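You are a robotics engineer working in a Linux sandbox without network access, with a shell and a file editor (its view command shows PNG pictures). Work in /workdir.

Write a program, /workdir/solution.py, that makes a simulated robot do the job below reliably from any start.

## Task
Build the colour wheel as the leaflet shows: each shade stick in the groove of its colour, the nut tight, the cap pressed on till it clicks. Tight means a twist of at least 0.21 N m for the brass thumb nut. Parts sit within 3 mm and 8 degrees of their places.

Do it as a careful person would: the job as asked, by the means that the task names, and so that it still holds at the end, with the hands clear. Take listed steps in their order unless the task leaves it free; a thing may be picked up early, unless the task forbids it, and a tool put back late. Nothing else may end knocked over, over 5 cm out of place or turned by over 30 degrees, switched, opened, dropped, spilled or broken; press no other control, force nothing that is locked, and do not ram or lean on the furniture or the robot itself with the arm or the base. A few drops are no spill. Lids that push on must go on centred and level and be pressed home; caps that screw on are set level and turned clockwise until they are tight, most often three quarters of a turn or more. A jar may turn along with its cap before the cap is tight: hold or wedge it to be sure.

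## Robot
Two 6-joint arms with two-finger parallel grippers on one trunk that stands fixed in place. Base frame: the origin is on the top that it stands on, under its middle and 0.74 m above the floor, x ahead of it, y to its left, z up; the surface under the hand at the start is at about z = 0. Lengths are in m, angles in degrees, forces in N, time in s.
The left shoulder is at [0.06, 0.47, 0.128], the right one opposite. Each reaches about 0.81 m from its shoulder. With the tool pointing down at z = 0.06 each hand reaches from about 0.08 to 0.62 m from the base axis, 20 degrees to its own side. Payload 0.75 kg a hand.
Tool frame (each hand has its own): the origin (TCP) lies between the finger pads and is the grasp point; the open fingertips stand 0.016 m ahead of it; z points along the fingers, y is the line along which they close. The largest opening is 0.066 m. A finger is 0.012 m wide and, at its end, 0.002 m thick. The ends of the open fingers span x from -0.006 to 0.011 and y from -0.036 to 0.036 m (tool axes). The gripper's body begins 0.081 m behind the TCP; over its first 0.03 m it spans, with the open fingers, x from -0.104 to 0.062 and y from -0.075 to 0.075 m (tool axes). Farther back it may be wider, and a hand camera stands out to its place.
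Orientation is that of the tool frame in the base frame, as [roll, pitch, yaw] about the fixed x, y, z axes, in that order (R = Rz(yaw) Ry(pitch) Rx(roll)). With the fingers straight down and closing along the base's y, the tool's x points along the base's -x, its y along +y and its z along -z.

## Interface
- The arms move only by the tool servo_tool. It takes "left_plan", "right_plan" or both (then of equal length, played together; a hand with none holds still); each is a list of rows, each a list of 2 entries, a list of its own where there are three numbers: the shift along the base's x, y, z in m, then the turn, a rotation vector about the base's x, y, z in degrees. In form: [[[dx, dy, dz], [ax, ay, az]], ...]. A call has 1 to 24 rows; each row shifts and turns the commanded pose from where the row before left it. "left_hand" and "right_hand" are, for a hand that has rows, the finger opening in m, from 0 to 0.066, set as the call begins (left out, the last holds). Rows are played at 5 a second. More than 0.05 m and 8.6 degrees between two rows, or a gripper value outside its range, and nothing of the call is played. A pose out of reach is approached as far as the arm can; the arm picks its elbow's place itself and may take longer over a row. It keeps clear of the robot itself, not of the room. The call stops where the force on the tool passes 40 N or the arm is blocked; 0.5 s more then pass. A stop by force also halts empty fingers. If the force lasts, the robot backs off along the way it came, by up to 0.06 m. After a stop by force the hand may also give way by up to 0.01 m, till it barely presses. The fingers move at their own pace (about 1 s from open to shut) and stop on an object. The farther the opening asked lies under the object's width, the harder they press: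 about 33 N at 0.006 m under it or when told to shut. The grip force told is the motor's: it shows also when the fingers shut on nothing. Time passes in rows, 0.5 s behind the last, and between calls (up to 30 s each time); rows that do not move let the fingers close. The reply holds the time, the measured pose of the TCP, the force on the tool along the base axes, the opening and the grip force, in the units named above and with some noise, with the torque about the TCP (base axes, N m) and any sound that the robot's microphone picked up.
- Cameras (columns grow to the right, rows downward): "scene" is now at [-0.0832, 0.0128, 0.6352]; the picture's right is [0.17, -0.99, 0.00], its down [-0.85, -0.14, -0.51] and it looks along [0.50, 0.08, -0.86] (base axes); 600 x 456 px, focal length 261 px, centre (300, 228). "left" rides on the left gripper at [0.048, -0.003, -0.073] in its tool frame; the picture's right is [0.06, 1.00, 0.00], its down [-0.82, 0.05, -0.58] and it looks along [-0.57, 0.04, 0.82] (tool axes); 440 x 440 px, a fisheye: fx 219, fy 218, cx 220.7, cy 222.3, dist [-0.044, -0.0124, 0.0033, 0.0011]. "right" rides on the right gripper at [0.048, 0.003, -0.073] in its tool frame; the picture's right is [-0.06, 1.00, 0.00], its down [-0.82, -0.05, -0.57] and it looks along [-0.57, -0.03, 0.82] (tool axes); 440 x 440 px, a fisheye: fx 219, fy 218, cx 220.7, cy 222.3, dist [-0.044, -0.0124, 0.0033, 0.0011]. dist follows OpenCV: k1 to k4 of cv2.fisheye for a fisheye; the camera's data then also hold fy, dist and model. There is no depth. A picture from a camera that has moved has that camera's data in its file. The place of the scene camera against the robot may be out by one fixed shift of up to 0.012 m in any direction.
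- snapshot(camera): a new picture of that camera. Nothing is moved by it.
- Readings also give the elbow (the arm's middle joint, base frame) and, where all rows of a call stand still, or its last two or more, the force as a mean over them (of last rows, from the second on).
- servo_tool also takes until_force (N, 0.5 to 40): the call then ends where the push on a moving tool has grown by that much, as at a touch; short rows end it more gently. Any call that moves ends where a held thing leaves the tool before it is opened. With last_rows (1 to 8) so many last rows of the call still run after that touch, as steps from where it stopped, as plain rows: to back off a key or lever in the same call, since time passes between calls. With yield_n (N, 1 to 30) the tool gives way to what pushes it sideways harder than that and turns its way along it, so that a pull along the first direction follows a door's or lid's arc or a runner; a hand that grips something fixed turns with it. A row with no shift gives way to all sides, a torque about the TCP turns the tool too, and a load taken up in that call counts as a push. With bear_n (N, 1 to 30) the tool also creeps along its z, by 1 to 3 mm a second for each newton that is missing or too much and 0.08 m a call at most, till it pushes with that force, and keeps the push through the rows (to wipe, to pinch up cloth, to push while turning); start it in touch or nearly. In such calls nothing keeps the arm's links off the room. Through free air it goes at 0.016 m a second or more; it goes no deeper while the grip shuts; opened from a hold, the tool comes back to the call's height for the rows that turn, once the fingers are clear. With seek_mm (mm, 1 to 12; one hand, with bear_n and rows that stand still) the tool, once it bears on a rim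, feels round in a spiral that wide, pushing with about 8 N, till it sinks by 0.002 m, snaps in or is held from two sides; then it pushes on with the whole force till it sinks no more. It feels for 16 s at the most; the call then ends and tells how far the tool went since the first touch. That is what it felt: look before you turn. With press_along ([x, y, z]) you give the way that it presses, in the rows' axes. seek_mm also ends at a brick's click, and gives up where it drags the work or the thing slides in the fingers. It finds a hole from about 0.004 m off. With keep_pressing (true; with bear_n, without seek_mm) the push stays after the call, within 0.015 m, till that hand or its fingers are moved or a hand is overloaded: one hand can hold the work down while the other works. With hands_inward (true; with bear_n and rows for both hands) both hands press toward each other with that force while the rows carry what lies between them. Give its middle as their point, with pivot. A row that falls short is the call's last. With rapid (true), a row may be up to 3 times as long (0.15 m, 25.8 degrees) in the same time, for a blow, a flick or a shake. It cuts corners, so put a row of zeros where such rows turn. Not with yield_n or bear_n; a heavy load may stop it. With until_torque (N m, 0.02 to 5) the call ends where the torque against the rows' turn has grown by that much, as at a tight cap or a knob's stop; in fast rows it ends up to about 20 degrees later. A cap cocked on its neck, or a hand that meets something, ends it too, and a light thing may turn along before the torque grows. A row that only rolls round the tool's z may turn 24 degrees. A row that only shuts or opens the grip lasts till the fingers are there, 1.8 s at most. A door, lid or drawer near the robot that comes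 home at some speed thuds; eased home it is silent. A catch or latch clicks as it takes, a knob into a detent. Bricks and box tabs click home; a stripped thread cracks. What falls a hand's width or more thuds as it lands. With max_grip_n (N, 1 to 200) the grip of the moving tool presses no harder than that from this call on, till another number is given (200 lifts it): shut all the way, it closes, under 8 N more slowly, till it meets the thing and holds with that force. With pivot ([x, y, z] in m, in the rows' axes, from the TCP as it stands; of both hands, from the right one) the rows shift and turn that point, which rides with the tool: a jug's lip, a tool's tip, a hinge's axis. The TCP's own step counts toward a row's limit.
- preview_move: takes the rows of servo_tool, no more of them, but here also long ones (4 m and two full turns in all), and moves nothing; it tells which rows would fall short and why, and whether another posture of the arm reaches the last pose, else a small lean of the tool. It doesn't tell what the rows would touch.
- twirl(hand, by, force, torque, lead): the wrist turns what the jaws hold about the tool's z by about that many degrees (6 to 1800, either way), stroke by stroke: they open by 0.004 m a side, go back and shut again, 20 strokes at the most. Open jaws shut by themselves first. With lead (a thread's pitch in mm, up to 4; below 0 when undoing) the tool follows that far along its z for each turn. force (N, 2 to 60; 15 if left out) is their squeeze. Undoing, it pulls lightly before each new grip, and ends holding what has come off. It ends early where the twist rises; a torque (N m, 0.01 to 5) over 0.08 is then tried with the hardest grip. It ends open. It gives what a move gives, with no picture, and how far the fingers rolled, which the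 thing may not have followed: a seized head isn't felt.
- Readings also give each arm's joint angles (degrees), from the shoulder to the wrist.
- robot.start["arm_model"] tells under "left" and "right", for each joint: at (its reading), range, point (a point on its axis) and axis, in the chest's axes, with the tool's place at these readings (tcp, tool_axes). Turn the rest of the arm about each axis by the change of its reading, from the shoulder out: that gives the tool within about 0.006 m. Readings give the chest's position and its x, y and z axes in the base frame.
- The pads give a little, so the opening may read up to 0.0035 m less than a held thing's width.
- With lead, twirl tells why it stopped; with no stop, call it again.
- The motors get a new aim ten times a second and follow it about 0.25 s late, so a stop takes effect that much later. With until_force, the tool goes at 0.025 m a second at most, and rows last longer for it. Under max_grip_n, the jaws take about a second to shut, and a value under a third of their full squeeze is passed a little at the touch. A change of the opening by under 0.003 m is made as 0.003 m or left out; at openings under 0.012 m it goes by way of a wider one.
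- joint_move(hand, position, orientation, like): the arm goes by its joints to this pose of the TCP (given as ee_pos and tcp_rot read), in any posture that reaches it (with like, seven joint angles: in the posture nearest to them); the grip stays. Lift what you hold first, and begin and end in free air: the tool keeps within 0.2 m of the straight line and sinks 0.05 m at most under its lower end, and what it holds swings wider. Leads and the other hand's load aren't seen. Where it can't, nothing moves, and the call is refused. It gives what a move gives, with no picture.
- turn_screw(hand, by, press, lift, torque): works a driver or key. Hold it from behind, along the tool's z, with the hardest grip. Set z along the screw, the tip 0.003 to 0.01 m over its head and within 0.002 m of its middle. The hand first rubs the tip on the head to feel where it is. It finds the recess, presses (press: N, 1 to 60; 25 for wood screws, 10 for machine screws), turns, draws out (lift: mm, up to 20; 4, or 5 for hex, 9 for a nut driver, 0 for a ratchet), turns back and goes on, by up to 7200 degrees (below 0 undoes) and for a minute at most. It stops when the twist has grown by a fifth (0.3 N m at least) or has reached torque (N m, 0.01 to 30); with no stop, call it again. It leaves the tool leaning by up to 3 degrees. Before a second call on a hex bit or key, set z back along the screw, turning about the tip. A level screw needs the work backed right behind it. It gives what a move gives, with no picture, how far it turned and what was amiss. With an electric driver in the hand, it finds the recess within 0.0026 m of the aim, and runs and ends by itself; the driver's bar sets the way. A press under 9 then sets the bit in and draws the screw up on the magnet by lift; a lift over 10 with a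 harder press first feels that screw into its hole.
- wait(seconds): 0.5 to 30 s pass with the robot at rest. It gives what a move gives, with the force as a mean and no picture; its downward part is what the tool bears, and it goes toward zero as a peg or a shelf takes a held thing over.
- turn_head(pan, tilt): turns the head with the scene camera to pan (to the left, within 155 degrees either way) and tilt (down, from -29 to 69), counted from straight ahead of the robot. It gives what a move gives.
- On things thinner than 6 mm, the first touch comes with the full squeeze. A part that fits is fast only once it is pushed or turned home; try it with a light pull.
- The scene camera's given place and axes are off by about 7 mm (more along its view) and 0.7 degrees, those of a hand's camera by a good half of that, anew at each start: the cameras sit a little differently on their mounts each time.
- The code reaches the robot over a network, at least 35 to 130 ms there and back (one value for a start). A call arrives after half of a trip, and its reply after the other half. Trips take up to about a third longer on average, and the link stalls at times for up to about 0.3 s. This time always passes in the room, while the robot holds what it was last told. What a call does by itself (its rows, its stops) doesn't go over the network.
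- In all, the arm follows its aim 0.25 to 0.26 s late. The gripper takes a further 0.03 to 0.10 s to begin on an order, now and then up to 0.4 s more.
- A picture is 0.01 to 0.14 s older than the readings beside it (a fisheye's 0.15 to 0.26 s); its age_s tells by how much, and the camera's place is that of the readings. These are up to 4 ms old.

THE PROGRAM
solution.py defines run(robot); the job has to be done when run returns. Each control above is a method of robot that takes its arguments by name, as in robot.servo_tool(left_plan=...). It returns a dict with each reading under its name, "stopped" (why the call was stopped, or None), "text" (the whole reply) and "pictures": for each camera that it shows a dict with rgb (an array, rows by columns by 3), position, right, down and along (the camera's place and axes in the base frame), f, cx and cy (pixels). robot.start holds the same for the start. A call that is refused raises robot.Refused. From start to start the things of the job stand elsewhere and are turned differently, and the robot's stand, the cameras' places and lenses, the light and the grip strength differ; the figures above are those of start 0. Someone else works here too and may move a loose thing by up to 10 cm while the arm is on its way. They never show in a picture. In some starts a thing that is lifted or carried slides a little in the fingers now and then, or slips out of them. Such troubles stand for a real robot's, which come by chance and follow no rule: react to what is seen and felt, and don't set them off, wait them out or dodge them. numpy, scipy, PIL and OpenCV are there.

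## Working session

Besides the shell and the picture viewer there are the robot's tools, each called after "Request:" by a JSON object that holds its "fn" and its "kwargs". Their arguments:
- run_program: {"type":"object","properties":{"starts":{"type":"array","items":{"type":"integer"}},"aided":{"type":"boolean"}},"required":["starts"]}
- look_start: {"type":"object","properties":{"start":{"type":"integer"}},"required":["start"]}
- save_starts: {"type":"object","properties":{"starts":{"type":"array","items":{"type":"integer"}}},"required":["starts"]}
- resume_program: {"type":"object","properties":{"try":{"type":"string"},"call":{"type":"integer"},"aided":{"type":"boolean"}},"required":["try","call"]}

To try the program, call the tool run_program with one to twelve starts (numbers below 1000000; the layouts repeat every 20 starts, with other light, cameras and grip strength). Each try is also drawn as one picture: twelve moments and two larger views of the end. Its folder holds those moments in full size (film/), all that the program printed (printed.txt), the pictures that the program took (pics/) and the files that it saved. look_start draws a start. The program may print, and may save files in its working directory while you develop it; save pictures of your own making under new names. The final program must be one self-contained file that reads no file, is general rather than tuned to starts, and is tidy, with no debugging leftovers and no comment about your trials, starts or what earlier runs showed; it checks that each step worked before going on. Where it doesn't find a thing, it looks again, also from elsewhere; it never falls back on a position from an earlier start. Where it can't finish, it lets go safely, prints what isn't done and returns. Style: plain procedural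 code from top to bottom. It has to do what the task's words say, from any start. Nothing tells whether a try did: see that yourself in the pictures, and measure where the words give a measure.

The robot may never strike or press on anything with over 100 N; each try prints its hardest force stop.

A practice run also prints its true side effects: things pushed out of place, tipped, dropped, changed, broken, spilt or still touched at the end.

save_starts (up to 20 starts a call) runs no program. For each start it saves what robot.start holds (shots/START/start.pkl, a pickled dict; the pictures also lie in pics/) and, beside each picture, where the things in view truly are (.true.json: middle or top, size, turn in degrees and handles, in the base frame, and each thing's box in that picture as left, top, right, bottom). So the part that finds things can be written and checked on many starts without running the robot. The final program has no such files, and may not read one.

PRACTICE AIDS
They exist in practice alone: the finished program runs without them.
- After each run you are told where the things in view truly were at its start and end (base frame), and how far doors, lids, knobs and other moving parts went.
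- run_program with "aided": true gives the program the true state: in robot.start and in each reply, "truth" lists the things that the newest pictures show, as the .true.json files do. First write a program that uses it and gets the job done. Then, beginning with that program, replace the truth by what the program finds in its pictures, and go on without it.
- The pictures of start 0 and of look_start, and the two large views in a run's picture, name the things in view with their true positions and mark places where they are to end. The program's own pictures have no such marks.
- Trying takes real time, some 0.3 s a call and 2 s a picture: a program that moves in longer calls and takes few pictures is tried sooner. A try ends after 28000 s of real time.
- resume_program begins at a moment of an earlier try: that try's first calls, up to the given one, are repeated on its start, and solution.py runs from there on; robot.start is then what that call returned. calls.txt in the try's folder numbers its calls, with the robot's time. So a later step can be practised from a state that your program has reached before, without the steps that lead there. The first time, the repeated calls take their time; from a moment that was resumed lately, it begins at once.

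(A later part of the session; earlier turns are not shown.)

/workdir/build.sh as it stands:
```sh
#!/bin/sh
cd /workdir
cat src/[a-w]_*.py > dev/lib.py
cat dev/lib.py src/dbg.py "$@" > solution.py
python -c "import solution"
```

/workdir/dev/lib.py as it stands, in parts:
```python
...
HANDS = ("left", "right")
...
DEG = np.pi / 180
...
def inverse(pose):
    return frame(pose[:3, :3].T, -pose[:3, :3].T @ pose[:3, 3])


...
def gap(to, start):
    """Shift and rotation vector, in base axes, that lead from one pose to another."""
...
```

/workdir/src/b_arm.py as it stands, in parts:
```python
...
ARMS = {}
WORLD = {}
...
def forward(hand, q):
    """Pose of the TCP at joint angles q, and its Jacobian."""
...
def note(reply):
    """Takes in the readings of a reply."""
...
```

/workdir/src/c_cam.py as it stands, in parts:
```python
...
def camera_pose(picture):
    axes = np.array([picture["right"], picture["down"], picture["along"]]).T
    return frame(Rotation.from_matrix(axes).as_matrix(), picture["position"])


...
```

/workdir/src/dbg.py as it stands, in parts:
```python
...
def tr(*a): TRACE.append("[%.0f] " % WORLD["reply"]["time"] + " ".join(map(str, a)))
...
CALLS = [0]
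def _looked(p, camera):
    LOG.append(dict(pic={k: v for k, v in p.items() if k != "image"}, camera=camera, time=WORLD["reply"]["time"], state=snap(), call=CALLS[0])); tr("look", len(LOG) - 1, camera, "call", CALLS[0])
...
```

```bash
cd /workdir; cat src/f_way.py src/g_plan.py src/h_find.py
```

```text
# ---------------------------------------------------------------- keeping clear

# Radius and height of the rims of each round part, from its foot up; its frame lies in the middle of its foot.
SHAPES = {
    "cover": ((0.044, 0), (0.044, 0.006), (0.014, 0.006), (0.014, 0.022)),
    "sleeve": ((0.011, 0), (0.011, 0.036)),
    "washer": ((0.011, 0), (0.011, 0.002)),
    "nut": ((0.015, 0), (0.015, 0.015)),
    "cap": ((0.00865, 0), (0.00865, 0.011), (0.0075, 0.0153), (0.0045, 0.0184), (0.001, 0.0195))}
PARTS = list(COLOURS) + list(SHAPES)
MAT_HALF = np.array([0.14, 0.3])
PARK = {"left": frame(tool_axes(0), [0.24, 0.34, 0.23]), "right": frame(tool_axes(0), [0.24, -0.34, 0.23])}


def height_of(name):
    return SHAPES[name][-1][1]


def seat(name):
    """Where a part belongs, in the wheel's frame."""
    if name in COLOURS:
        return frame(groove_axes(name)) @ frame(None, [PIN_CIRCLE, 0, STICK_THICK])
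    if name == "cap":
        return frame(None, UP * (POST_HEIGHT - 0.01))
    below = list(SHAPES)[:list(SHAPES).index(name)]
    return frame(None, UP * (STICK_THICK + sum(map(height_of, below))))


def floor_at(point):
    """The height of the mat or the table under a point."""
    return MAT_TOP if np.all(np.abs(apply(inverse(WORLD["mat"]), point)[:2]) < MAT_HALF) else 0.0


def ring(radius, height, count):
    angles = np.arange(count) * 2 * np.pi / count
    return np.c_[radius * np.cos(angles), radius * np.sin(angles), np.full(count, height)]


def outline(name):
    """Points on a part's surface, in its own frame."""
    if name in COLOURS:
        return np.array([[x, y, 0] for x in np.linspace(STICK_BACK, NAIL_END, 11) for y in (-0.006, 0.006)])
    rims = np.array(SHAPES[name])
    return np.vstack([ring(r, z, 6 + int(r * 600)) for r, z in np.vstack([rims, (rims[1:] + rims[:-1]) / 2])])


def obstacles(but=None):
    """Points on everything that a hand must not touch: wheel, parts, racks, trunk and the leaflet behind the mat."""
    wheel = [ring(r, 0.003, int(r * 560)) for r in np.arange(0.082, 0.02, -0.012)] + [ring(0.065, -0.03, 30)]
    wheel += [ring(0.0035, z, 4) for z in np.arange(POST_HEIGHT, 0, -0.008)]
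    wheel += [apply(seat(name), outline(name)) for name in WORLD["built"] if name != but]
    trunk = [ring(0.045 if z < 0.1 else 0.032, z, 12) for z in np.arange(0.01, 0.35, 0.02)]
    leaflet = [[MAT_HALF[0] + 0.02 + 0.45 * z, y, z] for z in np.arange(0, 0.29, 0.018) for y in np.arange(-0.27, 0.28, 0.018)]
    parts = [apply(pose, outline(name)) for name, pose in WORLD["places"].items() if name != but]
    return np.vstack([apply(WORLD["wheel"], np.vstack(wheel)), apply(WORLD["mat"], leaflet)] + trunk + parts + WORLD["rails"])


def hand_boxes(opening):
    """Boxes round the gripper's body, its two cameras and its fingers, in the tool frame."""
    boxes = [[[-0.039, -0.076, -0.22], [0.032, 0.076, -0.078]], [[0.03, -0.011, -0.096], [0.062, 0.011, -0.074]],
             [[-0.12, -0.025, -0.145], [-0.06, 0.025, -0.095]]]
    for back, front, thick, top, tip in ((-0.006, 0.012, 0.006, 0.005, 0.016), (-0.013, 0.016, 0.015, -0.012, 0.005),
                                         (-0.022, 0.024, 0.025, -0.035, -0.012), (-0.028, 0.032, 0.03, -0.078, -0.035)):
        boxes += [[[back, opening / 2, top], [front, opening / 2 + thick, tip]], [[back, -opening / 2 - thick, top], [front, -opening / 2, tip]]]
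    return np.array(boxes)


def clearance(pose, boxes, points):
    """Least distance from the boxes of a hand at this pose to the points."""
    local = apply(inverse(pose), points)
    local = local[np.all((local > boxes[:, 0].min(0) - 0.03) & (local < boxes[:, 1].max(0) + 0.03), 1)][:, None]
    outside = np.maximum(np.maximum(boxes[:, 0] - local, local - boxes[:, 1]), 0)
    return np.sqrt((outside ** 2).sum(2).min(initial=0.03 ** 2))


def raised(hand, pose, height):
    """The pose lifted to a height, and drawn towards the shoulder as far as the arm's reach demands."""
    lifted = shifted(pose, UP * max(0, height - pose[2, 3]))
    inward = unit((ARMS[hand]["shoulder"] - pose[:3, 3]) * [1, 1, 0])
    for pull in np.arange(0, 0.09, 0.005):
        if posture(hand, shifted(lifted, pull * inward)) is not None:
            return shifted(lifted, pull * inward)
    return pose


def route(hand, goal, opening):
    """The legs of the lowest clear way to a pose: up, across and down."""
    arm, start, points = ARMS[hand], hand_pose(hand), obstacles()
    boxes = hand_boxes(opening)
    if arm["load"]:
        load = apply(arm["held"], outline(arm["load"]))
        boxes = np.vstack([boxes, [[load.min(0), load.max(0)]]])
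    ends = [(pose[:3, 3], 0.8 * clearance(pose, boxes, points) + 1e-4) for pose in (start, goal)]

    def margin(q):
        pose = forward(hand, q + arm["offsets"])[0]
        return clearance(pose, boxes, points) / min([0.018] + [room + 0.15 * np.linalg.norm(pose[:3, 3] - end) for end, room in ends])

    near = np.linalg.norm(gap(goal, start) * np.repeat([1, 0.1], 3)) < 0.05
    best = (0.45, None)
    for height in (0.0,) * int(near) + (0.075, 0.105, 0.14, 0.175, 0.21, 0.24):
        up = line(hand, arm["q"], raised(hand, start, height)) if height > start[2, 3] + 0.003 else []
        for bow in (0, 0.05, -0.05, 0.11, -0.11) if height and not near else (0,):
            across = line(hand, (up or [arm["q"]])[-1], raised(hand, goal, height), bow=bow)
            down = line(hand, across[-1], goal, 0.02) if height > goal[2, 3] else []
            path = np.array([arm["q"]] + up + across + down)
            least = min(map(margin, np.vstack([path[1:], (path[1:] + path[:-1]) / 2])))
            if least >= 1:
                return up, across, down
            best = max(best, (least, (up, across, down)), key=lambda way: way[0])
    if best[1] is None:
        raise Trouble("the %s hand finds no clear way" % hand)
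    return best[1]


def park(hand):
    if np.linalg.norm(gap(PARK[hand], hand_pose(hand)) * np.repeat([1, 0.1], 3)) > 0.02:
        travel(hand, PARK[hand])


def travel(hand, goal, opening=None):
    """Takes the hand and its load to a pose; the other hand makes room first."""
    if goal is not PARK[hand]:
        park(HANDS[1 - HANDS.index(hand)])
    legs = [leg for leg in route(hand, goal, max(opening or 0, reading(hand, "gripper_width"))) if leg]
    for leg in legs:
        follow(hand, leg, opening=opening if leg is legs[0] else None, rest=2 * (leg is legs[-1]))


# ---------------------------------------------------------------- choosing grips

OPENINGS = {"cover": 0.046, "sleeve": 0.038, "washer": 0.038, "nut": 0.046, "cap": 0.033, **{colour: 0.028 for colour in COLOURS}}
TIP = np.array([0.003, 0, 0.016])


def strain(hand, pose, name, points, rise=0.02):
    """How awkward a pose is for the hand, by reach and by room; infinite where it will not do."""
    postures = [posture(hand, shifted(pose, UP * z), 2 * DEG) for z in (rise, 0)]
    if postures[0] is None or postures[1] is None:
        return np.inf
    room, above = (clearance(shifted(pose, UP * z), hand_boxes(OPENINGS[name]), points) for z in (0, 0.015))
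    if room < 0.002:
        return np.inf
    return max(0, 42 - postures[0][2] / DEG) / 6 + max(0, 0.005 - room) * 400 + max(0, 0.012 - above) * 500


def stick_grips(pose):
    """Ways to take a stick by its nail with the camera over its hole: their cost and the tool's pose in the stick's frame."""
    flat = pose[2, 3] < floor_at(pose[:3, 3]) + 0.006
    for cost, lean in ((0, 0), (2, 6)) if flat else ((0, 7), (1, 12), (2, 0)):
        axes = tool_axes(0, lean * DEG)
        yield cost, frame(axes, [0.062, 0, -0.002 if flat else -0.0065] - axes @ TIP)


def stick_tilts():
    """Ways to hold a stick over its pin: hole end down, and rolled if the arm's reach demands it."""
    for pitch in (2, 7):
        for roll in (0, 5, -5, 10, -10):
            yield (pitch - 2) / 4 + (roll / 5) ** 2, frame(rotation([0, -pitch * DEG, 0]) @ rotation([roll * DEG, 0, 0]))


def plan_stick(colour, pose):
    """The easiest way for one hand to take a stick to its groove: cost, hand, grip and tilt."""
    points, goal = obstacles(colour), WORLD["wheel"] @ seat(colour)
    plans = [(np.inf, None, None, None)]
    for hand in HANDS:
        for cost, grip in stick_grips(pose):
            cost += strain(hand, pose @ grip, colour, points)
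            if cost < np.inf:
                plans += [(cost + more + strain(hand, goal @ tilt @ grip, colour, points), hand, grip, tilt) for more, tilt in stick_tilts()]
    return min(plans, key=lambda plan: plan[0])


def free_spots(name, offset, headings):
    """Poses on the mat or the table, clear of everything, where a part could be set down."""
    points = obstacles(name)
    tree = cKDTree(points[points[:, 2] < 0.08, :2])
    for x in np.arange(0.1, 0.42, 0.015):
        for y in np.arange(-0.18, 0.181, 0.02):
            for heading in headings:
                pose = frame(turn_z(heading), [x, y, 0]) @ offset
                body = apply(pose, outline(name))
                floors = {floor_at(corner + spare) for corner in body[[0, -1]] for spare in ring(0.022, 0, 4)}
                if len(floors) == 1 and tree.query(body[:, :2])[0].min() > 0.018:
                    yield shifted(pose, UP * floors.pop())


def nearer_hand(colour):
    return min(HANDS, key=lambda hand: np.linalg.norm(apply(WORLD["wheel"] @ seat(colour), [0.062, 0, 0]) - ARMS[hand]["shoulder"]))


def plan_relay(colour, pose):
    """A hand, its grip and a spot to lay a stick down from where it can be taken to its groove."""
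    points = obstacles(colour)
    takes = [(cost + strain(hand, pose @ grip, colour, points), hand, grip) for hand in HANDS for cost, grip in stick_grips(pose)]
    cost, giver, grip = min(takes, key=lambda take: take[0])
    if cost == np.inf:
        raise Trouble("no hand can take the %s stick" % colour)
    taker, spots = nearer_hand(colour), []
    for spot in free_spots(colour, frame(None, [-0.062, 0, STICK_THICK]), np.arange(0, 360, 30) * DEG):
        poses = (giver, shifted(spot @ grip, UP * 0.006)), (taker, spot @ next(stick_grips(spot))[1])
        room = min(clearance(at, hand_boxes(0.05), points) for _, at in poses)
        spots.append((np.linalg.norm(apply(spot, [0.062, 0, 0])[:2] - [0.16, 0]) - 10 * room, spot, poses))
    for _, spot, poses in sorted(spots, key=lambda entry: entry[0]):
        if sum(strain(hand, at, colour, points, 0.06) for hand, at in poses) < 2:
            return giver, grip, spot
    raise Trouble("there is no room to hand the %s stick over" % colour)


# ---------------------------------------------------------------- finding things on the table

TABLE = np.array([0.28, 0.0, 0.0])
TABLE_HALF = (0.3, 0.48)
RACK_TOP = 0.02


def spot_mat(picture):
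    """The pose of the grey mat's middle."""
    cell = 0.003
    flat, points = plan_view(picture, frame(None, TABLE + UP * 0.004), 0.4, 0.54, cell)
    grey = tint(flat)[..., 1]
    grey = np.clip(grey, *np.percentile(grey, [35, 80]))
    x, y = np.meshgrid(np.arange(-66, 67) * cell, np.arange(-114, 115) * cell, indexing="ij")
    best = (-np.inf, None)
    for yaw in np.arange(-12, 12.1, 1.0) * DEG:
        depth = np.minimum(MAT_HALF[0] - np.abs(x * np.cos(yaw) + y * np.sin(yaw)), MAT_HALF[1] - np.abs(y * np.cos(yaw) - x * np.sin(yaw)))
        border = np.clip(depth / cell, -1, 1) * (np.abs(depth) < 0.016)
        scores = cv2.filter2D(grey - grey.mean(), -1, (border - border.mean()).astype(np.float32))
        if scores.max() > best[0]:
            best = (scores.max(), frame(turn_z(yaw), points.reshape(-1, 3)[scores.argmax()] * [1, 1, 0]))
    return best[1]


def unexplained(picture, points):
    """Which points are in view and neither hidden by the wheel nor taken up by the robot, the leaflet or the basket."""
    eye, wheel = picture["pose"][:3, 3], WORLD["wheel"][:3, 3]
    sight = eye + (points - eye) * ((eye[2] - wheel[2]) / (eye[2] - points[..., 2:]))
    covered = (np.linalg.norm(sight - wheel, axis=-1) < 0.085) & (points[..., 2] < wheel[2] - 0.01)
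    local = apply(inverse(WORLD["mat"]), points)
    beyond = (local[..., 0] > MAT_HALF[0] + 0.035) | ((local[..., 0] > 0.05) & (local[..., 1] < -MAT_HALF[1] - 0.04))
    for foot, radius in [(ARMS[hand]["shoulder"], 0.15) for hand in HANDS] + [(np.zeros(3), 0.05)]:
        covered |= np.linalg.norm((points - foot)[..., :2], axis=-1) < radius
    return in_view(picture, pixels(picture, points)) & ~covered & ~beyond


def peaks(scores, count, apart):
    """Indices of the highest scores that lie some cells apart."""
    scores, found = scores.copy(), []
    for _ in range(count):
        row, column = np.unravel_index(scores.argmax(), scores.shape)
        found.append((row, column))
        scores[max(0, row - apart):row + apart + 1, max(0, column - apart):column + apart + 1] = -1
    return found


def spot_sticks(picture, colours, height, headings):
    """For each colour the likeliest poses of a stick at this height, with their scores."""
    cell, half = 0.002, 24
    flat, points = plan_view(picture, frame(None, TABLE + UP * height), *TABLE_HALF, cell)
    flat, allowed = tone(flat), unexplained(picture, points)
    fine = np.arange(-2 * half - 0.5, 2 * half + 1) * cell / 2
    x, y = np.meshgrid(fine, fine, indexing="ij")
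    scores = np.empty((len(colours), len(headings)) + flat.shape[:2], np.float32)
    for k, heading in enumerate(headings):
        along, across = x * np.cos(heading) + y * np.sin(heading), y * np.cos(heading) - x * np.sin(heading)
        window = ((np.abs(along) < 0.046) & (np.abs(across) < 0.013))[::2, ::2].astype(np.float32)
        window /= window.sum()
        variance = (cv2.filter2D(flat ** 2, -1, window) - cv2.filter2D(flat, -1, window) ** 2).sum(2)
        for c, colour in enumerate(colours):
            paint = cv2.resize(stick_paint(colour, along + 0.033, across).astype(np.float32), window.shape, interpolation=cv2.INTER_AREA)
            paint = tone(cv2.GaussianBlur(paint, (0, 0), 1.0))
            paint -= np.tensordot(window, paint, 2)
            power = (window[..., None] * paint ** 2).sum()
            product = sum(cv2.filter2D(flat[..., i], -1, window * paint[..., i]) for i in range(3))
            scores[c, k] = product / np.sqrt(power * (np.maximum(variance, 0) + 0.15 * power)) * allowed
    return {colour: [(scores[c, :, i, j].max(), frame(turn_z(headings[scores[c, :, i, j].argmax()]), points[i, j]) @ frame(None, [-0.033, 0, 0]))
                     for i, j in peaks(scores[c].max(0), 6, 10)] for c, colour in enumerate(colours)}


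def ring_mean(image, inner, outer, cell):
    """The mean of a plan view over a ring round each cell."""
    steps = np.arange(-int(outer / cell) - 1, int(outer / cell) + 2) * cell
    radius = np.hypot(*np.meshgrid(steps, steps))
    weights = np.clip((outer - radius) / cell + 0.5, 0, 1) * np.clip((radius - inner) / cell + 0.5 + (inner == 0), 0, 1)
    return cv2.filter2D(image, -1, (weights / weights.sum()).astype(np.float32))


def spot_round(picture, name):
    """The likeliest places of a round part, with their scores, leaving out the places of the other parts."""
    cell = 0.0015
    height = {"cover": 0.006, "sleeve": 0.025, "washer": 0.008, "nut": 0.013, "cap": 0.011}[name]
    flat, points = plan_view(picture, frame(None, TABLE + UP * (height + 0.005)), *TABLE_HALF, cell)
    allowed = unexplained(picture, points)
    on_mat = np.all(np.abs(apply(inverse(WORLD["mat"]), points)[..., :2]) < MAT_HALF - 0.02, 2)
    if (allowed & on_mat).any():
        flat = flat * (np.array([140, 144, 150], np.float32) / np.median(flat[allowed & on_mat] + 1, 0))
    hue, light = tint(flat), np.log(flat.sum(2) + 40)
    if name == "cover":
        dark = np.clip((np.median(light) - light - 0.4) / 0.5, 0, 1) * (np.linalg.norm(hue[..., :2], axis=2) < 0.17)
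        scores = ring_mean(dark, 0, 0.04, cell) - 1.5 * ring_mean(dark, 0.049, 0.058, cell)
    elif name == "nut":
        yellow = np.clip(-hue[..., 1] - 1.5 * np.maximum(0, np.abs(hue[..., 0] - 0.09) - 0.07), 0, 0.4)
        face = ring_mean(light, 0.007, 0.012, cell)
        glint = np.clip(face - ring_mean(light, 0.019, 0.025, cell) - 0.1, 0, 0.3) * (face - ring_mean(light, 0, 0.003, cell) > 0.15)
        scores = 6 * (ring_mean(yellow, 0.005, 0.013, cell) - ring_mean(yellow, 0.019, 0.025, cell)) + 5 * glint
        scores += 1.5 * np.minimum(face - ring_mean(light, 0, 0.003, cell), 0.4)
        scores *= np.clip(ring_mean(yellow, 0.005, 0.013, cell) / 0.08, 0, 1)
    elif name == "washer":
        inside, outside = ring_mean(light, 0.005, 0.01, cell), ring_mean(light, 0.014, 0.019, cell)
        rough = np.sqrt(np.maximum(ring_mean(light ** 2, 0.005, 0.01, cell) - inside ** 2, 0))
        rough += np.sqrt(np.maximum(ring_mean(light ** 2, 0.014, 0.019, cell) - outside ** 2, 0))
        scores = np.abs(inside - outside) / (rough + 0.1) * np.clip(2 - 20 * np.linalg.norm(ring_mean(hue, 0.005, 0.01, cell)[..., :2], axis=2), 0, 1)
    else:
        pink = np.clip((hue[..., 0] - 0.1) / 0.15, 0, 1) * np.clip((0.5 * hue[..., 0] + hue[..., 1] + 0.03) / 0.08, 0, 1) * (hue[..., 1] < 0.15)
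        pink = pink.astype(np.float32)
        scores = ring_mean(pink, 0, 0.016, cell) if name == "sleeve" else ring_mean(pink, 0, 0.007, cell) - 2 * ring_mean(pink, 0.015, 0.021, cell)
    others = [apply(pose, outline(other)) for other, pose in WORLD["places"].items() if other != name] + [np.zeros((1, 3))]
    free = cKDTree(np.vstack(others)[:, :2]).query(points[..., :2], distance_upper_bound=0.02)[0] > 0.011
    scores = scores * (free & allowed) * (np.where(on_mat, 1, 0.4) if name == "washer" else 1)
    return [(scores[cell], frame(None, np.r_[points[cell][:2], floor_at(points[cell])])) for cell in peaks(scores, 4, 15)]
```

```bash
cd /workdir; cat src/i_ready.py src/j_sticks.py src/dbg.py src/x6.py; cat dev/off.py dev/ld.py dev/p1.py
```

```text
# Views of the wheel: turn from the shoulder's bearing, distance back, height and lean; the last ones are spares.
VIEWS = ((0, 0.11, 0.19, 0), (0, 0.03, 0.19, 25), (-50, 0.11, 0.17, 0), (-65, 0.1, 0.11, 0), (0, 0.1, 0.1, 0), (0, 0.12, 0.11, -15),
         (0, 0.08, 0.11, 25), (60, 0.1, 0.11, 0), (50, 0.07, 0.16, 15), (35, 0.08, 0.11, 25), (35, 0.12, 0.11, -15), (-35, 0.08, 0.11, 25),
         (-35, 0.12, 0.11, -15), (95, 0.1, 0.13, 0), (-95, 0.1, 0.13, 0), (20, 0.05, 0.2, 0))


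def look_over():
    """A picture from the head with the hands out of the way, shifted so that it agrees with the hands' view of the wheel."""
    for hand in HANDS:
        park(hand)
    picture = look("scene")
    picture["pose"] = shifted(picture["pose"], WORLD["scene shift"])
    return picture


def calibrate_hand(hand):
    """Shows the wheel to a hand's camera from several sides."""
    seen = 0
    for turn, back, height, lean in VIEWS:
        centre = WORLD["wheel"][:3, 3]
        heading = bearing(centre - ARMS[hand]["shoulder"]) + turn * DEG
        goal = frame(tool_axes(heading, lean * DEG), np.r_[centre[:2], height] - back * level(heading))
        if seen < 9 and posture(hand, goal, 2 * DEG) is not None and clearance(goal, hand_boxes(0.066), obstacles()) > 0.02:
            travel(hand, goal)
            if add_view(hand):
                seen += 1
                calibrate()
    if seen < 4:
        raise Trouble("the %s hand's camera does not see the wheel well" % hand)


def read_rack(hand):
    """Looks down on the sticks on this hand's side of the mat and notes where each colour lies."""
    side = np.sign(ARMS[hand]["shoulder"][1])
    heading = bearing(WORLD["mat"][:3, 0]) + side * 90 * DEG
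    travel(hand, frame(tool_axes(heading, -8 * DEG), apply(WORLD["mat"], [0, side * 0.27, 0.14])))
    picture = look(hand)
    missing = [colour for colour in COLOURS if colour not in WORLD["places"]]
    for colour, guesses in spot_sticks(picture, missing, RACK_TOP, [heading]).items():
        for score, guess in guesses:
            pose = see_stick(picture, colour, guess, 4) if score > 0.4 and side * apply(inverse(WORLD["mat"]), guess[:3, 3])[1] > 0.1 else None
            if pose is not None and shows_colour(picture, pose, colour):
                WORLD["places"][colour] = pose
                WORLD["rails"].append(apply(pose, [[x, y, -0.002] for x in (0.001, 0.04) for y in (-0.018, -0.006, 0.006, 0.018)]))
                break


def get_ready():
    """Finds the mat and the wheel, calibrates the hands on the wheel and notes where the parts lie."""
    for hand in HANDS:
        move(hand, PARK[hand])
        step(hand, PARK[hand])
    picture = look("scene")
    WORLD["mat"] = spot_mat(picture)
    WORLD["wheel"], score = spot_wheel(picture)
    rough = WORLD["wheel"][:3, 3]
    for hand in HANDS:
        calibrate_hand(hand)
    WORLD["scene shift"] = (WORLD["wheel"][:3, 3] - rough) * [1, 1, 0]
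    WORLD["mat"] = shifted(WORLD["mat"], WORLD["scene shift"])
    picture["pose"] = shifted(picture["pose"], WORLD["scene shift"])
    for hand in HANDS[::-1]:
        read_rack(hand)
    for name in ("cover", "sleeve", "cap", "nut", "washer"):
        WORLD["places"][name] = spot_round(picture, name)[0][1]


# ---------------------------------------------------------------- handling sticks

def flattened(pose):
    """The pose with its slight tilt left out; a marked tilt is kept."""
    return frame(turn_z(bearing(pose[:3, 0])), pose[:3, 3]) if pose[2, 2] > np.cos(5 * DEG) else pose


def look_at_stick(hand, colour, reach):
    """Measures a loose stick anew from where the hand stands."""
    picture = look(hand)
    pose = see_stick(picture, colour, WORLD["places"][colour], reach)
    if pose is None or (reach > 20 and not shows_colour(picture, pose, colour)):
        del WORLD["places"][colour]
        raise Trouble("the %s stick is not where it was" % colour)
    WORLD["places"][colour] = flattened(pose)
    return WORLD["places"][colour]


def look_at_held_stick(hand):
    """Measures how the stick sits in the fingers; returns the picture."""
    arm, picture = ARMS[hand], look(hand)
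    pose = see_stick(picture, arm["load"], hand_pose(hand) @ arm["held"], 24)
    if pose is None or reading(hand, "gripper_width") < 0.006:
        raise Trouble("the %s stick is not in the fingers as it should be" % arm["load"])
    arm["held"] = inverse(hand_pose(hand)) @ pose
    return picture


def look_at_wheel(picture):
    """The wheel's pose as this close picture shows it."""
    pose, _, count = measure_wheel(picture, 0, (0.002, 0.008))
    if count < 45 or np.linalg.norm(gap(picture["pose"] @ pose, WORLD["wheel"])[:3]) > 0.002:
        other, _, more = measure_wheel(picture, 24, (0.004, 0.02))
        pose, count = (other, more) if more > count else (pose, count)
    if count < 30:
        raise Trouble("the wheel is not where it was")
    pose = picture["pose"] @ pose
    shift = gap(pose, WORLD["wheel"])
    if np.linalg.norm(shift[:2]) > 0.003 or abs(shift[5]) > 2 * DEG:
        WORLD["wheel"] = frame(turn_z(shift[5]) @ WORLD["wheel"][:3, :3], WORLD["wheel"][:3, 3] + shift[:3] * [1, 1, 0])
    return pose


def take_stick(hand, colour, grip):
    """Picks a stick up by its nail."""
    arm = ARMS[hand]
    travel(hand, shifted(WORLD["places"][colour] @ grip, UP * 0.03), OPENINGS[colour])
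    pose = look_at_stick(hand, colour, 30)
    step(hand, shifted(pose @ grip, UP * 0.012))
    pose = look_at_stick(hand, colour, 8)
    step(hand, pose @ grip)
    width = set_fingers(hand, 0.0, max_grip_n=18)
    if not 0.008 < width < 0.016:
        raise Trouble("the fingers missed the %s stick" % colour)
    arm.update(load=colour, held=inverse(hand_pose(hand)) @ WORLD["places"].pop(colour))
    move(hand, shifted(hand_pose(hand), UP * 0.016), 0.008)
    look_at_held_stick(hand)


def let_go(hand):
    """Opens the fingers and lifts them clear; returns the pose at which the load was left."""
    arm = ARMS[hand]
    pose = hand_pose(hand) @ arm["held"]
    set_fingers(hand, OPENINGS[arm["load"]])
    arm.update(load=None, held=np.eye(4))
    move(hand, shifted(hand_pose(hand), UP * 0.02), 0.01)
    return pose


def lay_stick(hand, spot):
    """Lays the held stick down at a free spot."""
    arm, colour = ARMS[hand], ARMS[hand]["load"]
    travel(hand, shifted(spot @ inverse(arm["held"]), UP * 0.025))
    look_at_held_stick(hand)
    goal = spot @ inverse(arm["held"])
    step(hand, shifted(goal, UP * max(0.001, floor_at(spot[:3, 3]) + 0.001 - apply(goal, TIP)[2])))
    let_go(hand)
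    WORLD["places"][colour] = spot
    look_at_stick(hand, colour, 24)


def seat_stick(hand, tilt):
    """Lowers the held stick's hole over its pin, lets go and checks that it lies in its groove."""
    arm, colour = ARMS[hand], ARMS[hand]["load"]
    travel(hand, shifted(WORLD["wheel"] @ seat(colour) @ tilt @ inverse(arm["held"]), UP * 0.022))
    lowered = False
    for _ in range(8):
        goal = look_at_wheel(look_at_held_stick(hand)) @ seat(colour) @ tilt
        miss = gap(goal, hand_pose(hand) @ arm["held"])
        aside, above = np.linalg.norm(miss[:2]), -miss[2]
        if lowered and aside < 0.0016 and above < 0.003:
            break
        if lowered:
            move(hand, shifted(hand_pose(hand), UP * 0.013), 0.007)
        elif aside < 0.0008 and above < 0.011:
            step(hand, shifted(goal @ inverse(arm["held"]), UP * 0.0003))
        else:
            settle(hand, shifted(goal @ inverse(arm["held"]), UP * (PIN_HEIGHT + 0.002)))
        lowered = not lowered and aside < 0.0008 and above < 0.011
    else:
        raise Trouble("the %s stick does not go over its pin" % colour)
    WORLD["places"][colour] = let_go(hand)
    picture = look(hand)
    pose = see_stick(picture, colour, goal @ inverse(tilt), 12)
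    if pose is None:
        raise Trouble("the %s stick is not seen in its groove" % colour)
    miss = gap(inverse(look_at_wheel(picture) @ seat(colour)) @ pose, np.eye(4))
    if np.linalg.norm(miss[:2]) > 0.0018 or miss[2] > 0.002 or abs(miss[5]) > 5 * DEG or np.linalg.norm(miss[3:5]) > 6 * DEG:
        WORLD["places"][colour] = pose
        raise Trouble("the %s stick does not lie in its groove" % colour)
    del WORLD["places"][colour]
    WORLD["built"].append(colour)


def build_stick(colour):
    """Brings a stick to its groove, by way of the table if it has to change hands."""
    cost, hand, grip, tilt = plan_stick(colour, WORLD["places"][colour])
    if cost > 4 and (hand is None or hand != nearer_hand(colour)):
        giver, grip, spot = plan_relay(colour, WORLD["places"][colour])
        take_stick(giver, colour, grip)
        lay_stick(giver, spot)
        cost, hand, grip, tilt = plan_stick(colour, WORLD["places"][colour])
    if hand is None:
        raise Trouble("no hand can bring the %s stick to its groove" % colour)
    take_stick(hand, colour, grip)
    seat_stick(hand, tilt)

# ---------------------------------------------------------------- debugging
import pickle, time, traceback
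np.set_printoptions(precision=2, suppress=True, linewidth=220)
LOG = []; TRACE = []
def mm(T): return (T[:3, 3] * 1e3).round(1)
def eul(T): return Rotation.from_matrix(T[:3, :3]).as_euler("xyz", True).round(1)
def ps(T): return "None" if T is None else "%s %s" % (mm(T), eul(T))
def tr(*a): TRACE.append("[%.0f] " % WORLD["reply"]["time"] + " ".join(map(str, a)))
def say(*a): tr(*a); print(TRACE[-1])
def er(h, goal):
    e = gap(goal, hand_pose(h)); return "err %s %s F %s" % ((e[:3] * 1e3).round(1), (e[3:] / DEG).round(1), reading(h, "force"))
def extra(r):
    return [l for l in r["text"].split("\n") if not l.startswith(("left_", "right_", "chest", "head pan", "time:", "stops so far", "left joints allow", "right joints allow"))]
def snap(): return pickle.dumps(({k: v for k, v in WORLD.items() if k not in ("robot", "reply")}, ARMS))
def restore(robot, blob):
    w, a = pickle.loads(blob); WORLD.clear(); WORLD.update(w, robot=robot, reply=robot.start); ARMS.update(a)
def wrap_fn(name, after):
    f = globals()[name]
    def g(*a, **k):
        r = f(*a, **k); after(r, *a, **k); return r
    globals()[name] = g
CALLS = [0]
def _looked(p, camera):
    LOG.append(dict(pic={k: v for k, v in p.items() if k != "image"}, camera=camera, time=WORLD["reply"]["time"], state=snap(), call=CALLS[0])); tr("look", len(LOG) - 1, camera, "call", CALLS[0])
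def _noted(r, _):
    CALLS[0] += 1
    if extra(r) or r["stopped"]: tr("   !", r["stopped"], extra(r))
wrap_fn("look", _looked); wrap_fn("note", _noted)
STEPS = []; _step = step
def step(h, g):
    q0 = ARMS[h]["q"].copy(); goal = line(h, q0, g)[-1]; r = _step(h, g); tr("   step", er(h, g))
    STEPS.append((h, q0, goal, solve(h, ARMS[h]["aim"], goal), ARMS[h]["q"].copy())); return r
wrap_fn("travel", lambda r, h, g, *a: tr("  travel", h, ps(g), er(h, g)))
wrap_fn("set_fingers", lambda r, h, o, **k: tr("   fingers", o, r, reading(h, "grip_force")))
wrap_fn("see_stick", lambda r, p, c, T, reach: tr("   see", c, None if r is None else ps(inverse(T) @ r), "at", ps(r)))
wrap_fn("measure_wheel", lambda r, p, *a: tr("   wheel", ps(inverse(WORLD["wheel"]) @ p["pose"] @ r[0]), r[2]))
wrap_fn("look_at_held_stick", lambda r, h: tr("   held", ps(ARMS[h]["held"]), "in seat", ps(inverse(WORLD["wheel"] @ seat(ARMS[h]["load"])) @ hand_pose(h) @ ARMS[h]["held"])))
wrap_fn("plan_stick", lambda r, c, T: tr("PLAN", c, round(r[0], 1), r[1], ps(r[2]), ps(r[3])))
wrap_fn("calibrate", lambda r: tr("   calib cost %.1f" % r.cost, ps(WORLD["wheel"])))
_route = route
def route(*a):
    try: return _route(*a)
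    except Trouble:
        pickle.dump((snap(), a), open("route.pkl", "wb")); raise
def save():
    pickle.dump(dict(log=LOG, state=snap(), steps=STEPS), open("log.pkl", "wb")); open("trace.txt", "w").write("\n".join(TRACE) + "\n")
def run(robot):
    set_up(robot)
    try:
        get_ready(); say("ready", ps(WORLD["wheel"]), len(WORLD["places"]))
        for n, T in WORLD["places"].items(): tr(n, ps(T))
        bad = 0
        for colour in COLOURS:
            try:
                build_stick(colour)
            except Trouble as e:
                say("TROUBLE", colour, e); bad += 1
                for h in HANDS:
                    if ARMS[h]["load"]: raise
                    set_fingers(h, 0.028); move(h, shifted(hand_pose(h), UP * 0.02))
                if bad > 2: raise
        for h in HANDS: park(h)
        look("scene"); say("built", len(WORLD["built"]))
    except Exception:
        traceback.print_exc()
    save()
import sys; sys.path.insert(0,'/workdir')
from dev.ld import *
from dev.lib import *
import json, time
class R: pass
def truth(s):
    tr=json.load(open(f'/workdir/shots/{s}/pics/000_scene.true.json')); return tr['things'] if isinstance(tr,dict) else tr
def begin(s, places=True):
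    r=R(); r.start=pickle.load(open(f'/workdir/shots/{s}/start.pkl','rb')); set_up(r); P={}
    for t in truth(s):
        w=t['name'].split()
        if w[-1]=='stick': P[w[0]]=frame(turn_z(t['yaw']*DEG),np.r_[t['centre'][:2],0.02])@frame(None,[-0.033,0,0]); yaw=t['yaw'] if w[0]=='red' else locals().get('yaw')
        elif w[-1] in SHAPES: P[w[-1]]=frame(None,np.r_[t['centre'][:2],t['foot_top_z'][0]])
        elif w[-1]=='stand': WORLD['wheel']=frame(turn_z((t['yaw']+90)*DEG),np.r_[t['centre'][:2],0.0475])
    WORLD['mat']=frame(turn_z((yaw-90)*DEG),np.r_[np.mean([P[c][:2,3] for c in COLOURS],0),0])
    if places: WORLD['places']=P
    p=dict(r.start['pictures']['scene']); p['pose']=camera_pose(p); p['image']=p['rgb'].astype(np.float32)
    return p,P
def at(D,i):
    w,a=pickle.loads(D['log'][i]['state']); WORLD.clear(); WORLD.update(w); ARMS.update(a); return D['log'][i]['pic']
def draw(im,p,pts,s=1,col=(0,0,255)):
    for u,v in pixels(p,pts): cv2.circle(im,(int(round(((u+.5)*s-.5)*16)),int(round(((v+.5)*s-.5)*16))),10,col,-1,cv2.LINE_AA,4)
import pickle, sys, cv2, numpy as np
sys.path.insert(0,'/workdir')
from dev.plot import grid, plot
np.set_printoptions(precision=2, suppress=True, linewidth=220)
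def load(run):
    import glob
    f=glob.glob('/workdir/runs/%s*/log.pkl'%run)[0]
    D=pickle.load(open(f,'rb'))
    for e in D['log']:
        e['pic']['image']=e['pic']['rgb'].astype(np.float32)
    return D
def bgr(im,s=1,txt=None):
    im=np.clip(im,0,255).astype(np.uint8)[...,::-1]
    im=np.ascontiguousarray(cv2.resize(im,None,fx=s,fy=s,interpolation=cv2.INTER_CUBIC) if s!=1 else im)
    if txt is not None: cv2.putText(im,str(txt),(3,14),0,0.5,(0,255,255),1,cv2.LINE_AA)
    return im
from off import *
for s in range(20):
    begin(s); out=[]; t=time.time()
    for c in COLOURS:
        cost,h,g,tl=plan_stick(c,WORLD['places'][c])
        if cost>6:
            try:
                gv,g,spot=plan_relay(c,WORLD['places'][c]); c2=plan_stick(c,spot)
                out.append('%s(%.0f)R[%.2f,%.2f,%.0f]%.0f'%(c,cost,*apply(spot,[.062,0,0])[:2],bearing(spot[:3,0])/DEG,c2[0]))
            except Trouble as e: out.append('%s(%.0f) FAIL %s'%(c,cost,e))
        elif cost>1.5: out.append('%s%.0f'%(c,cost))
        del WORLD['places'][c]; WORLD['built'].append(c)
    print(s,round(time.time()-t),' '.join(out))
```

View /workdir/start0/pics/000_scene.png

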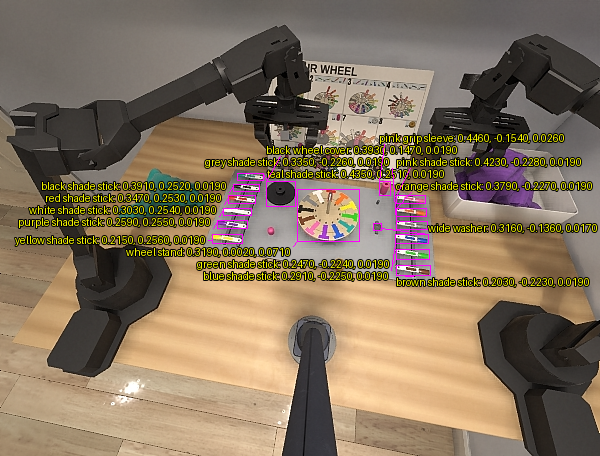

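```bash
cd /workdir; ./build.sh src/x6.py
```

```text
(no output)
```

Request:
{"fn": "run_program", "kwargs": {"starts": [0,5]}}

```text
start 0: the program ran to its end; ended at 10 s after 7 calls; force stops 0; side effects: none; picture: runs/018_start0/film.png
truly, at the start (base frame, m): wheel stand middle [0.319, 0.002, 0.071], turned -91.0 degrees; red shade stick middle [0.347, 0.253, 0.019], turned 89.0 degrees; orange shade stick middle [0.379, -0.227, 0.019], turned -91.0 degrees; yellow shade stick middle [0.215, 0.256, 0.019], turned 89.0 degrees; green shade stick middle [0.247, -0.224, 0.019], turned -91.0 degrees; teal shade stick middle [0.435, 0.251, 0.019], turned 89.0 degrees; blue shade stick middle [0.291, -0.225, 0.019], turned -91.0 degrees; purple shade stick middle [0.259, 0.255, 0.019], turned 89.0 degrees; pink shade stick middle [0.423, -0.228, 0.019], turned -91.0 degrees; brown shade stick middle [0.203, -0.223, 0.019], turned -91.0 degrees; black shade stick middle [0.391, 0.252, 0.019], turned 89.0 degrees; grey shade stick middle [0.335, -0.226, 0.019], turned -91.0 degrees; white shade stick middle [0.303, 0.254, 0.019], turned 89.0 degrees; black wheel cover middle [0.393, 0.147, 0.019], turned -91.0 degrees; pink grip sleeve middle [0.446, -0.154, 0.026], turned 139.0 degrees; wide washer middle [0.316, -0.136, 0.017], turned -91.0 degrees
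truly, at the end (base frame, m): wheel stand middle [0.319, 0.002, 0.071], turned -91.0 degrees; red shade stick middle [0.347, 0.253, 0.019], turned 89.0 degrees; orange shade stick middle [0.379, -0.227, 0.019], turned -91.0 degrees; yellow shade stick middle [0.215, 0.256, 0.019], turned 89.0 degrees; green shade stick middle [0.247, -0.224, 0.019], turned -91.0 degrees; teal shade stick middle [0.435, 0.251, 0.019], turned 89.0 degrees; blue shade stick middle [0.291, -0.225, 0.019], turned -91.0 degrees; purple shade stick middle [0.259, 0.255, 0.019], turned 89.0 degrees; pink shade stick middle [0.423, -0.228, 0.019], turned -91.0 degrees; brown shade stick middle [0.203, -0.223, 0.019], turned -91.0 degrees; black shade stick middle [0.391, 0.252, 0.019], turned 89.0 degrees; grey shade stick middle [0.335, -0.226, 0.019], turned -91.0 degrees; white shade stick middle [0.303, 0.254, 0.019], turned 89.0 degrees; black wheel cover middle [0.393, 0.147, 0.019], turned -91.0 degrees; pink grip sleeve middle [0.446, -0.154, 0.026], turned 139.0 degrees; wide washer middle [0.316, -0.136, 0.017], turned -91.0 degrees
Traceback (most recent call last):
  File "solution.py", line 1201, in run
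    get_ready(); say("ready", ps(WORLD["wheel"]), len(WORLD["places"]))
    ~~~~~~~~~^^
  File "solution.py", line 1010, in get_ready
    picture = look("scene")
  File "solution.py", line 1171, in g
    r = f(*a, **k); after(r, *a, **k); return r
  File "solution.py", line 290, in look
    picture = dict(note(WORLD["robot"].snapshot(camera=camera))["pictures"][camera])
                   ~~~~^^^^^^^^^^^^^^^^^^^^^^^^^^^^^^^^^^^^^^^^
  File "solution.py", line 1171, in g
    r = f(*a, **k); after(r, *a, **k); return r
  File "solution.py", line 172, in note
    told = np.array(reply[hand + "_joint angles"])[JOINTS] * DEG
                    ~~~~~^^^^^^^^^^^^^^^^^^^^^^^^
KeyError: 'left_joint angles'

start 5: the program ran to its end; ended at 10 s after 7 calls; force stops 0; side effects: none; picture: runs/018_start5/film.png
truly, at the start (base frame, m): wheel stand middle [0.365, -0.052, 0.071], turned -90.0 degrees; red shade stick middle [0.387, 0.2, 0.019], turned 90.0 degrees; orange shade stick middle [0.431, -0.28, 0.019], turned -90.0 degrees; yellow shade stick middle [0.255, 0.2, 0.019], turned 90.0 degrees; green shade stick middle [0.299, -0.28, 0.019], turned -90.0 degrees; teal shade stick middle [0.475, 0.2, 0.019], turned 90.0 degrees; blue shade stick middle [0.343, -0.28, 0.019], turned -90.0 degrees; purple shade stick middle [0.299, 0.2, 0.019], turned 90.0 degrees; pink shade stick middle [0.475, -0.28, 0.019], turned -90.0 degrees; brown shade stick middle [0.255, -0.28, 0.019], turned -90.0 degrees; black shade stick middle [0.431, 0.2, 0.019], turned 90.0 degrees; grey shade stick middle [0.387, -0.28, 0.019], turned -90.0 degrees; white shade stick middle [0.343, 0.2, 0.019], turned 90.0 degrees; black wheel cover middle [0.435, 0.095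, 0.019], turned -90.0 degrees; pink grip sleeve middle [0.426, -0.165, 0.026], turned 88.0 degrees; wide washer middle [0.365, -0.19, 0.017], turned -90.0 degrees
truly, at the end (base frame, m): wheel stand middle [0.365, -0.052, 0.071], turned -90.0 degrees; red shade stick middle [0.387, 0.2, 0.019], turned 90.0 degrees; orange shade stick middle [0.431, -0.28, 0.019], turned -90.0 degrees; yellow shade stick middle [0.255, 0.2, 0.019], turned 90.0 degrees; green shade stick middle [0.299, -0.28, 0.019], turned -90.0 degrees; teal shade stick middle [0.475, 0.2, 0.019], turned 90.0 degrees; blue shade stick middle [0.343, -0.28, 0.019], turned -90.0 degrees; purple shade stick middle [0.299, 0.2, 0.019], turned 90.0 degrees; pink shade stick middle [0.475, -0.28, 0.019], turned -90.0 degrees; brown shade stick middle [0.255, -0.28, 0.019], turned -90.0 degrees; black shade stick middle [0.431, 0.2, 0.019], turned 90.0 degrees; grey shade stick middle [0.387, -0.28, 0.019], turned -90.0 degrees; white shade stick middle [0.343, 0.2, 0.019], turned 90.0 degrees; black wheel cover middle [0.435, 0.095, 0.019], turned -90.0 degrees; pink grip sleeve middle [0.426, -0.165, 0.026], turned 88.0 degrees; wide washer middle [0.365, -0.19, 0.017], turned -90.0 degrees
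Traceback (most recent call last):
  File "solution.py", line 1201, in run
    get_ready(); say("ready", ps(WORLD["wheel"]), len(WORLD["places"]))
    ~~~~~~~~~^^
  File "solution.py", line 1010, in get_ready
    picture = look("scene")
  File "solution.py", line 1171, in g
    r = f(*a, **k); after(r, *a, **k); return r
  File "solution.py", line 290, in look
    picture = dict(note(WORLD["robot"].snapshot(camera=camera))["pictures"][camera])
                   ~~~~^^^^^^^^^^^^^^^^^^^^^^^^^^^^^^^^^^^^^^^^
  File "solution.py", line 1171, in g
    r = f(*a, **k); after(r, *a, **k); return r
  File "solution.py", line 172, in note
    told = np.array(reply[hand + "_joint angles"])[JOINTS] * DEG
                    ~~~~~^^^^^^^^^^^^^^^^^^^^^^^^
KeyError: 'left_joint angles'
```

```bash
cd /workdir; ls runs/017_start0 runs/018_start0; cat runs/018_start0/calls.txt | cut -c1-200; grep -n "def look(" -A16 runs/017_start0/solution.py 2>/dev/null; tail -60 runs/017_start0/trace.txt | cut -c1-220
```

```text
runs/017_start0:
calls.txt
film
film.png
log.pkl
pics
printed.txt
solution.py
trace.txt

runs/018_start0:
calls.txt
film
film.png
log.pkl
pics
printed.txt
solution.py
trace.txt
1 3.0 s servo_tool
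2 3.9 s joint_move
3 5.0 s wait
4 7.5 s servo_tool
5 8.3 s joint_move
6 9.5 s wait
7 9.6 s snapshot
287:def look(camera):
288-    """A new picture, with the camera's calibrated pose."""
289-    picture = dict(WORLD["robot"].snapshot(camera=camera)["pictures"][camera])
290-    picture["pose"] = camera_pose(picture)
291-    picture["image"] = picture["rgb"].astype(np.float32)
292-    if camera in HANDS:
293-        arm = ARMS[camera]
294-        q = solve(camera, picture["pose"] @ inverse(arm["told_mount"]), arm["q"])
295-        picture["q"] = arm["q"] = arm["q"] if q is None else q
296-        picture["hand"] = camera
297-        picture["opening"] = float(reading(camera, "gripper_width"))
298-        picture["pose"] = hand_pose(camera) @ arm["mount"]
299-    return picture
300-
301-
302-def project(picture, points):
303-    """Pixels of points given in the camera's frame."""
[240] look 49 right call 186
[240]    see green [0. 0. 0.] [ 0.   0.2 -0. ] at [316.5 -32.2  55.4] [ -0.1  -7.2 -91.8]
[240]    held [64.2 -0.4  0.7] [-179.4   -7.  -179.8] in seat [1.  0.6 7.1] [ 0.  -7.2  0.2]
[240]    wheel [ 0.4 -0.1 -0.1] [-0.1 -0.1  0. ] 45
[242]    step err [ 0.3 -0.7 -1.9] [ 0.  -0.1  0.1] F [ 0.3 -0.2 -1.7]
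[244]    step err [ 0.   0.1 -1.4] [-0.1  0.1  0.1] F [ 3.8  8.8 -4.3]
[246]    step err [-0.4  0.9  2.5] [0.2 0.2 0. ] F [-2.9 -3.   3. ]
[248]    step err [-0.8  0.1 -1.6] [0.1 0.1 0.1] F [-1.5 -2.3 -6.7]
[250]    step err [0.4 0.4 2.1] [ 0.  -0.1 -0. ] F [0.2 1.  3.9]
[252]    step err [-0.4 -0.2 -2.4] [-0.3  0.3 -0. ] F [-0.8 -1.  -5.3]
[254]    step err [0.2 0.5 2.9] [ 0.1 -0.   0.2] F [-2.9 -5.   1.7]
[256]    step err [-0.8 -0.4 -1.1] [ 0.  -0.1 -0.4] F [-1.  -0.3 -6.8]
[258]    step err [ 0.4 -0.1  1.4] [ 0.2 -0.2  0.4] F [1.  1.1 4.4]
[260]    step err [-0.4  0.4 -1.9] [-0.2  0.1 -0.1] F [-0.6 -0.5 -6.2]
[262]    step err [-0.6  0.6  1.6] [ 0.2  0.1 -0.1] F [1.7 2.  4. ]
[264]    step err [-0.7 -0.2 -1.1] [0. 0. 0.] F [ 0.1 -1.5 -5.9]
[266]    step err [0.  0.3 1.8] [ 0.2 -0.   0.4] F [0.3 0.3 3.5]
[266] look 50 right call 213
[266]    see green [0.1 0.1 1.4] [ 0.1  1.3 -0.1] at [317.5 -32.8  55.6] [  0.   -6.  -92.5]
[266]    held [63.9 -0.3 -0.6] [-179.3   -8.3 -179.7] in seat [1.5 1.6 7.3] [ 0.2 -6.  -0.5]
[266]    wheel [ 0.5 -0.5 -0.3] [-0.2  0.  -0.1] 44
[266]    wheel [ 0.6 -0.4 -1.9] [-1.7  0.2 -0.1] 48
[269]    step err [-0.7  0.3  0.4] [-0.1  0.2 -0. ] F [ -7.6 -13.8  -2.1]
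[271]    step err [-0.8  0.2 -1.8] [-0.1  0.2  0.1] F [-0.2 -0.7 -6.2]
[273]    step err [0.7 0.4 1.4] [ 0.1 -0.1  0.1] F [2.1 2.9 4.6]
[275]    step err [-0.6 -0.1 -1.7] [-0.   0.1 -0.2] F [-0.9 -1.2 -6. ]
[277]    step err [0.7 0.1 1.8] [ 0.  -0.1  0.2] F [-1.4 -3.3  3.2]
[279]    step err [-0.8 -0.  -2.3] [-0.2  0.2 -0.1] F [-1.  -2.7 -6.6]
[281]    step err [-0.5 -0.1  1.2] [0.1 0.1 0.4] F [1.2 2.  4.6]
[283]    step err [ 0.  -0.5 -1.7] [-0.2 -0.1 -0.1] F [ 1.2  2.  -5.6]
[285]    step err [-0.2  0.5  2.2] [0.  0.  0.1] F [-2.3 -3.9  2.3]
[287]    step err [-0.4 -0.2 -1.4] [-0.   0.  -0.2] F [-1.  -0.8 -6.5]
[289]    step err [ 0.4 -0.2  1.2] [ 0.1 -0.2  0.2] F [0.8 2.8 4.2]
[289] look 51 right call 236
[289]    see green [0.1 0.1 1.8] [-0.1  1.4 -0.1] at [316.7 -32.5  55.9] [ -0.6  -7.4 -92.4]
[289]    held [63.6 -0.2 -2.4] [-179.4   -9.7 -179.6] in seat [1.2 0.8 7.6] [-0.5 -7.4 -0.4]
[289]    wheel [ 0.2 -0.6 -0.4] [-0.2 -0.   0. ] 46
[291]    step err [-0.1  0.3 -0.3] [0.  0.1 0.1] F [ 8.8 15.7 -0.3]
[291] look 52 right call 239
[291]    see green [-0.  -0.   0.2] [0.1 0.3 0. ] at [316.7 -32.9  56.8] [  0.1  -7.  -92. ]
[291]    held [63.6 -0.2 -2.6] [-179.3  -10.  -179.6] in seat [1.7 0.8 8.5] [ 0.2 -7.  -0. ]
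[291]    wheel [ 0.3 -0.5 -0.2] [-0.2  0.   0. ] 49
[294]    step err [ 0.9 -0.3  0.3] [-0.  -0.1  0. ] F [ -8.6 -13.5  -1.5]
[296]    step err [-1.   0.2 -1.3] [-0.2  0.2  0.1] F [-0.4  0.  -6.4]
[298]    step err [0.8 0.3 1.5] [ 0.1  0.  -0.1] F [-1.2 -2.2  3.8]
[300]    step err [-0.4  0.1 -1.6] [-0.  -0.1 -0.1] F [-0.6 -1.  -6.2]
[302]    step err [0.1 0.3 1.9] [-0.  0.  0.] F [-2.2 -3.8  1.6]
[304]    step err [-0.5 -0.6 -1.7] [-0.1  0.1 -0. ] F [-1.4 -0.8 -6.2]
[306]    step err [0.3 0.6 2.1] [ 0.2 -0.1 -0.1] F [1.7 3.9 5.7]
[308]    step err [-0.1 -0.1 -1.3] [ 0.1 -0.1  0. ] F [-0.3  1.2 -6.5]
[310]    step err [-0.2  0.8  1. ] [ 0.2  0.1 -0. ] F [2.2 3.  5.2]
[310] look 53 right call 258
[310]    see green [0.1 0.1 0.9] [-0.4  0.8 -0. ] at [317.2 -33.7  56. ] [ -0.5  -6.6 -92.1]
[310]    held [63.4 -0.1 -3.4] [-179.7  -10.8 -179.6] in seat [2.5 1.3 7.7] [-0.4 -6.7 -0.1]
[310]    wheel [ 0.5 -0.4 -0.3] [-0.2  0.1  0. ] 51
[312]    step err [-0.5 -0.3 -0.1] [-0.1  0.   0.2] F [ -8.  -13.2  -2. ]
[314]    step err [-0.2 -0.3 -1.7] [-0.2  0.  -0.2] F [ 0.5  0.4 -6.6]
[316]    step err [0.3 0.4 0.8] [ 0.1 -0.1  0.1] F [1.6 3.  5. ]
[316] TROUBLE green the green stick does not go over its pin
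[317]    fingers 0.028 0.0281 0.1
```

```bash
cd /workdir; python - <<'E'
import re
s=open('src/c_cam.py').read()
s=s.replace('dict(note(WORLD["robot"].snapshot(camera=camera))["pictures"][camera])','dict(WORLD["robot"].snapshot(camera=camera)["pictures"][camera])')
open('src/c_cam.py','w').write(s)
s=open('src/dbg.py').read()
s=s.replace('''def _looked(p, camera):
''','''def _looked(p, camera):
    CALLS[0] += 1
    if camera in HANDS: tr("   camgap", (gap(camera_pose(p) @ inverse(ARMS[camera]["told_mount"]), forward(camera, p["q"])[0]) * np.repeat([1e3, 1 / DEG], 3)).round(1))
''')
open('src/dbg.py','w').write(s)
E
./build.sh src/x6.py
```

```text
(no output)
```

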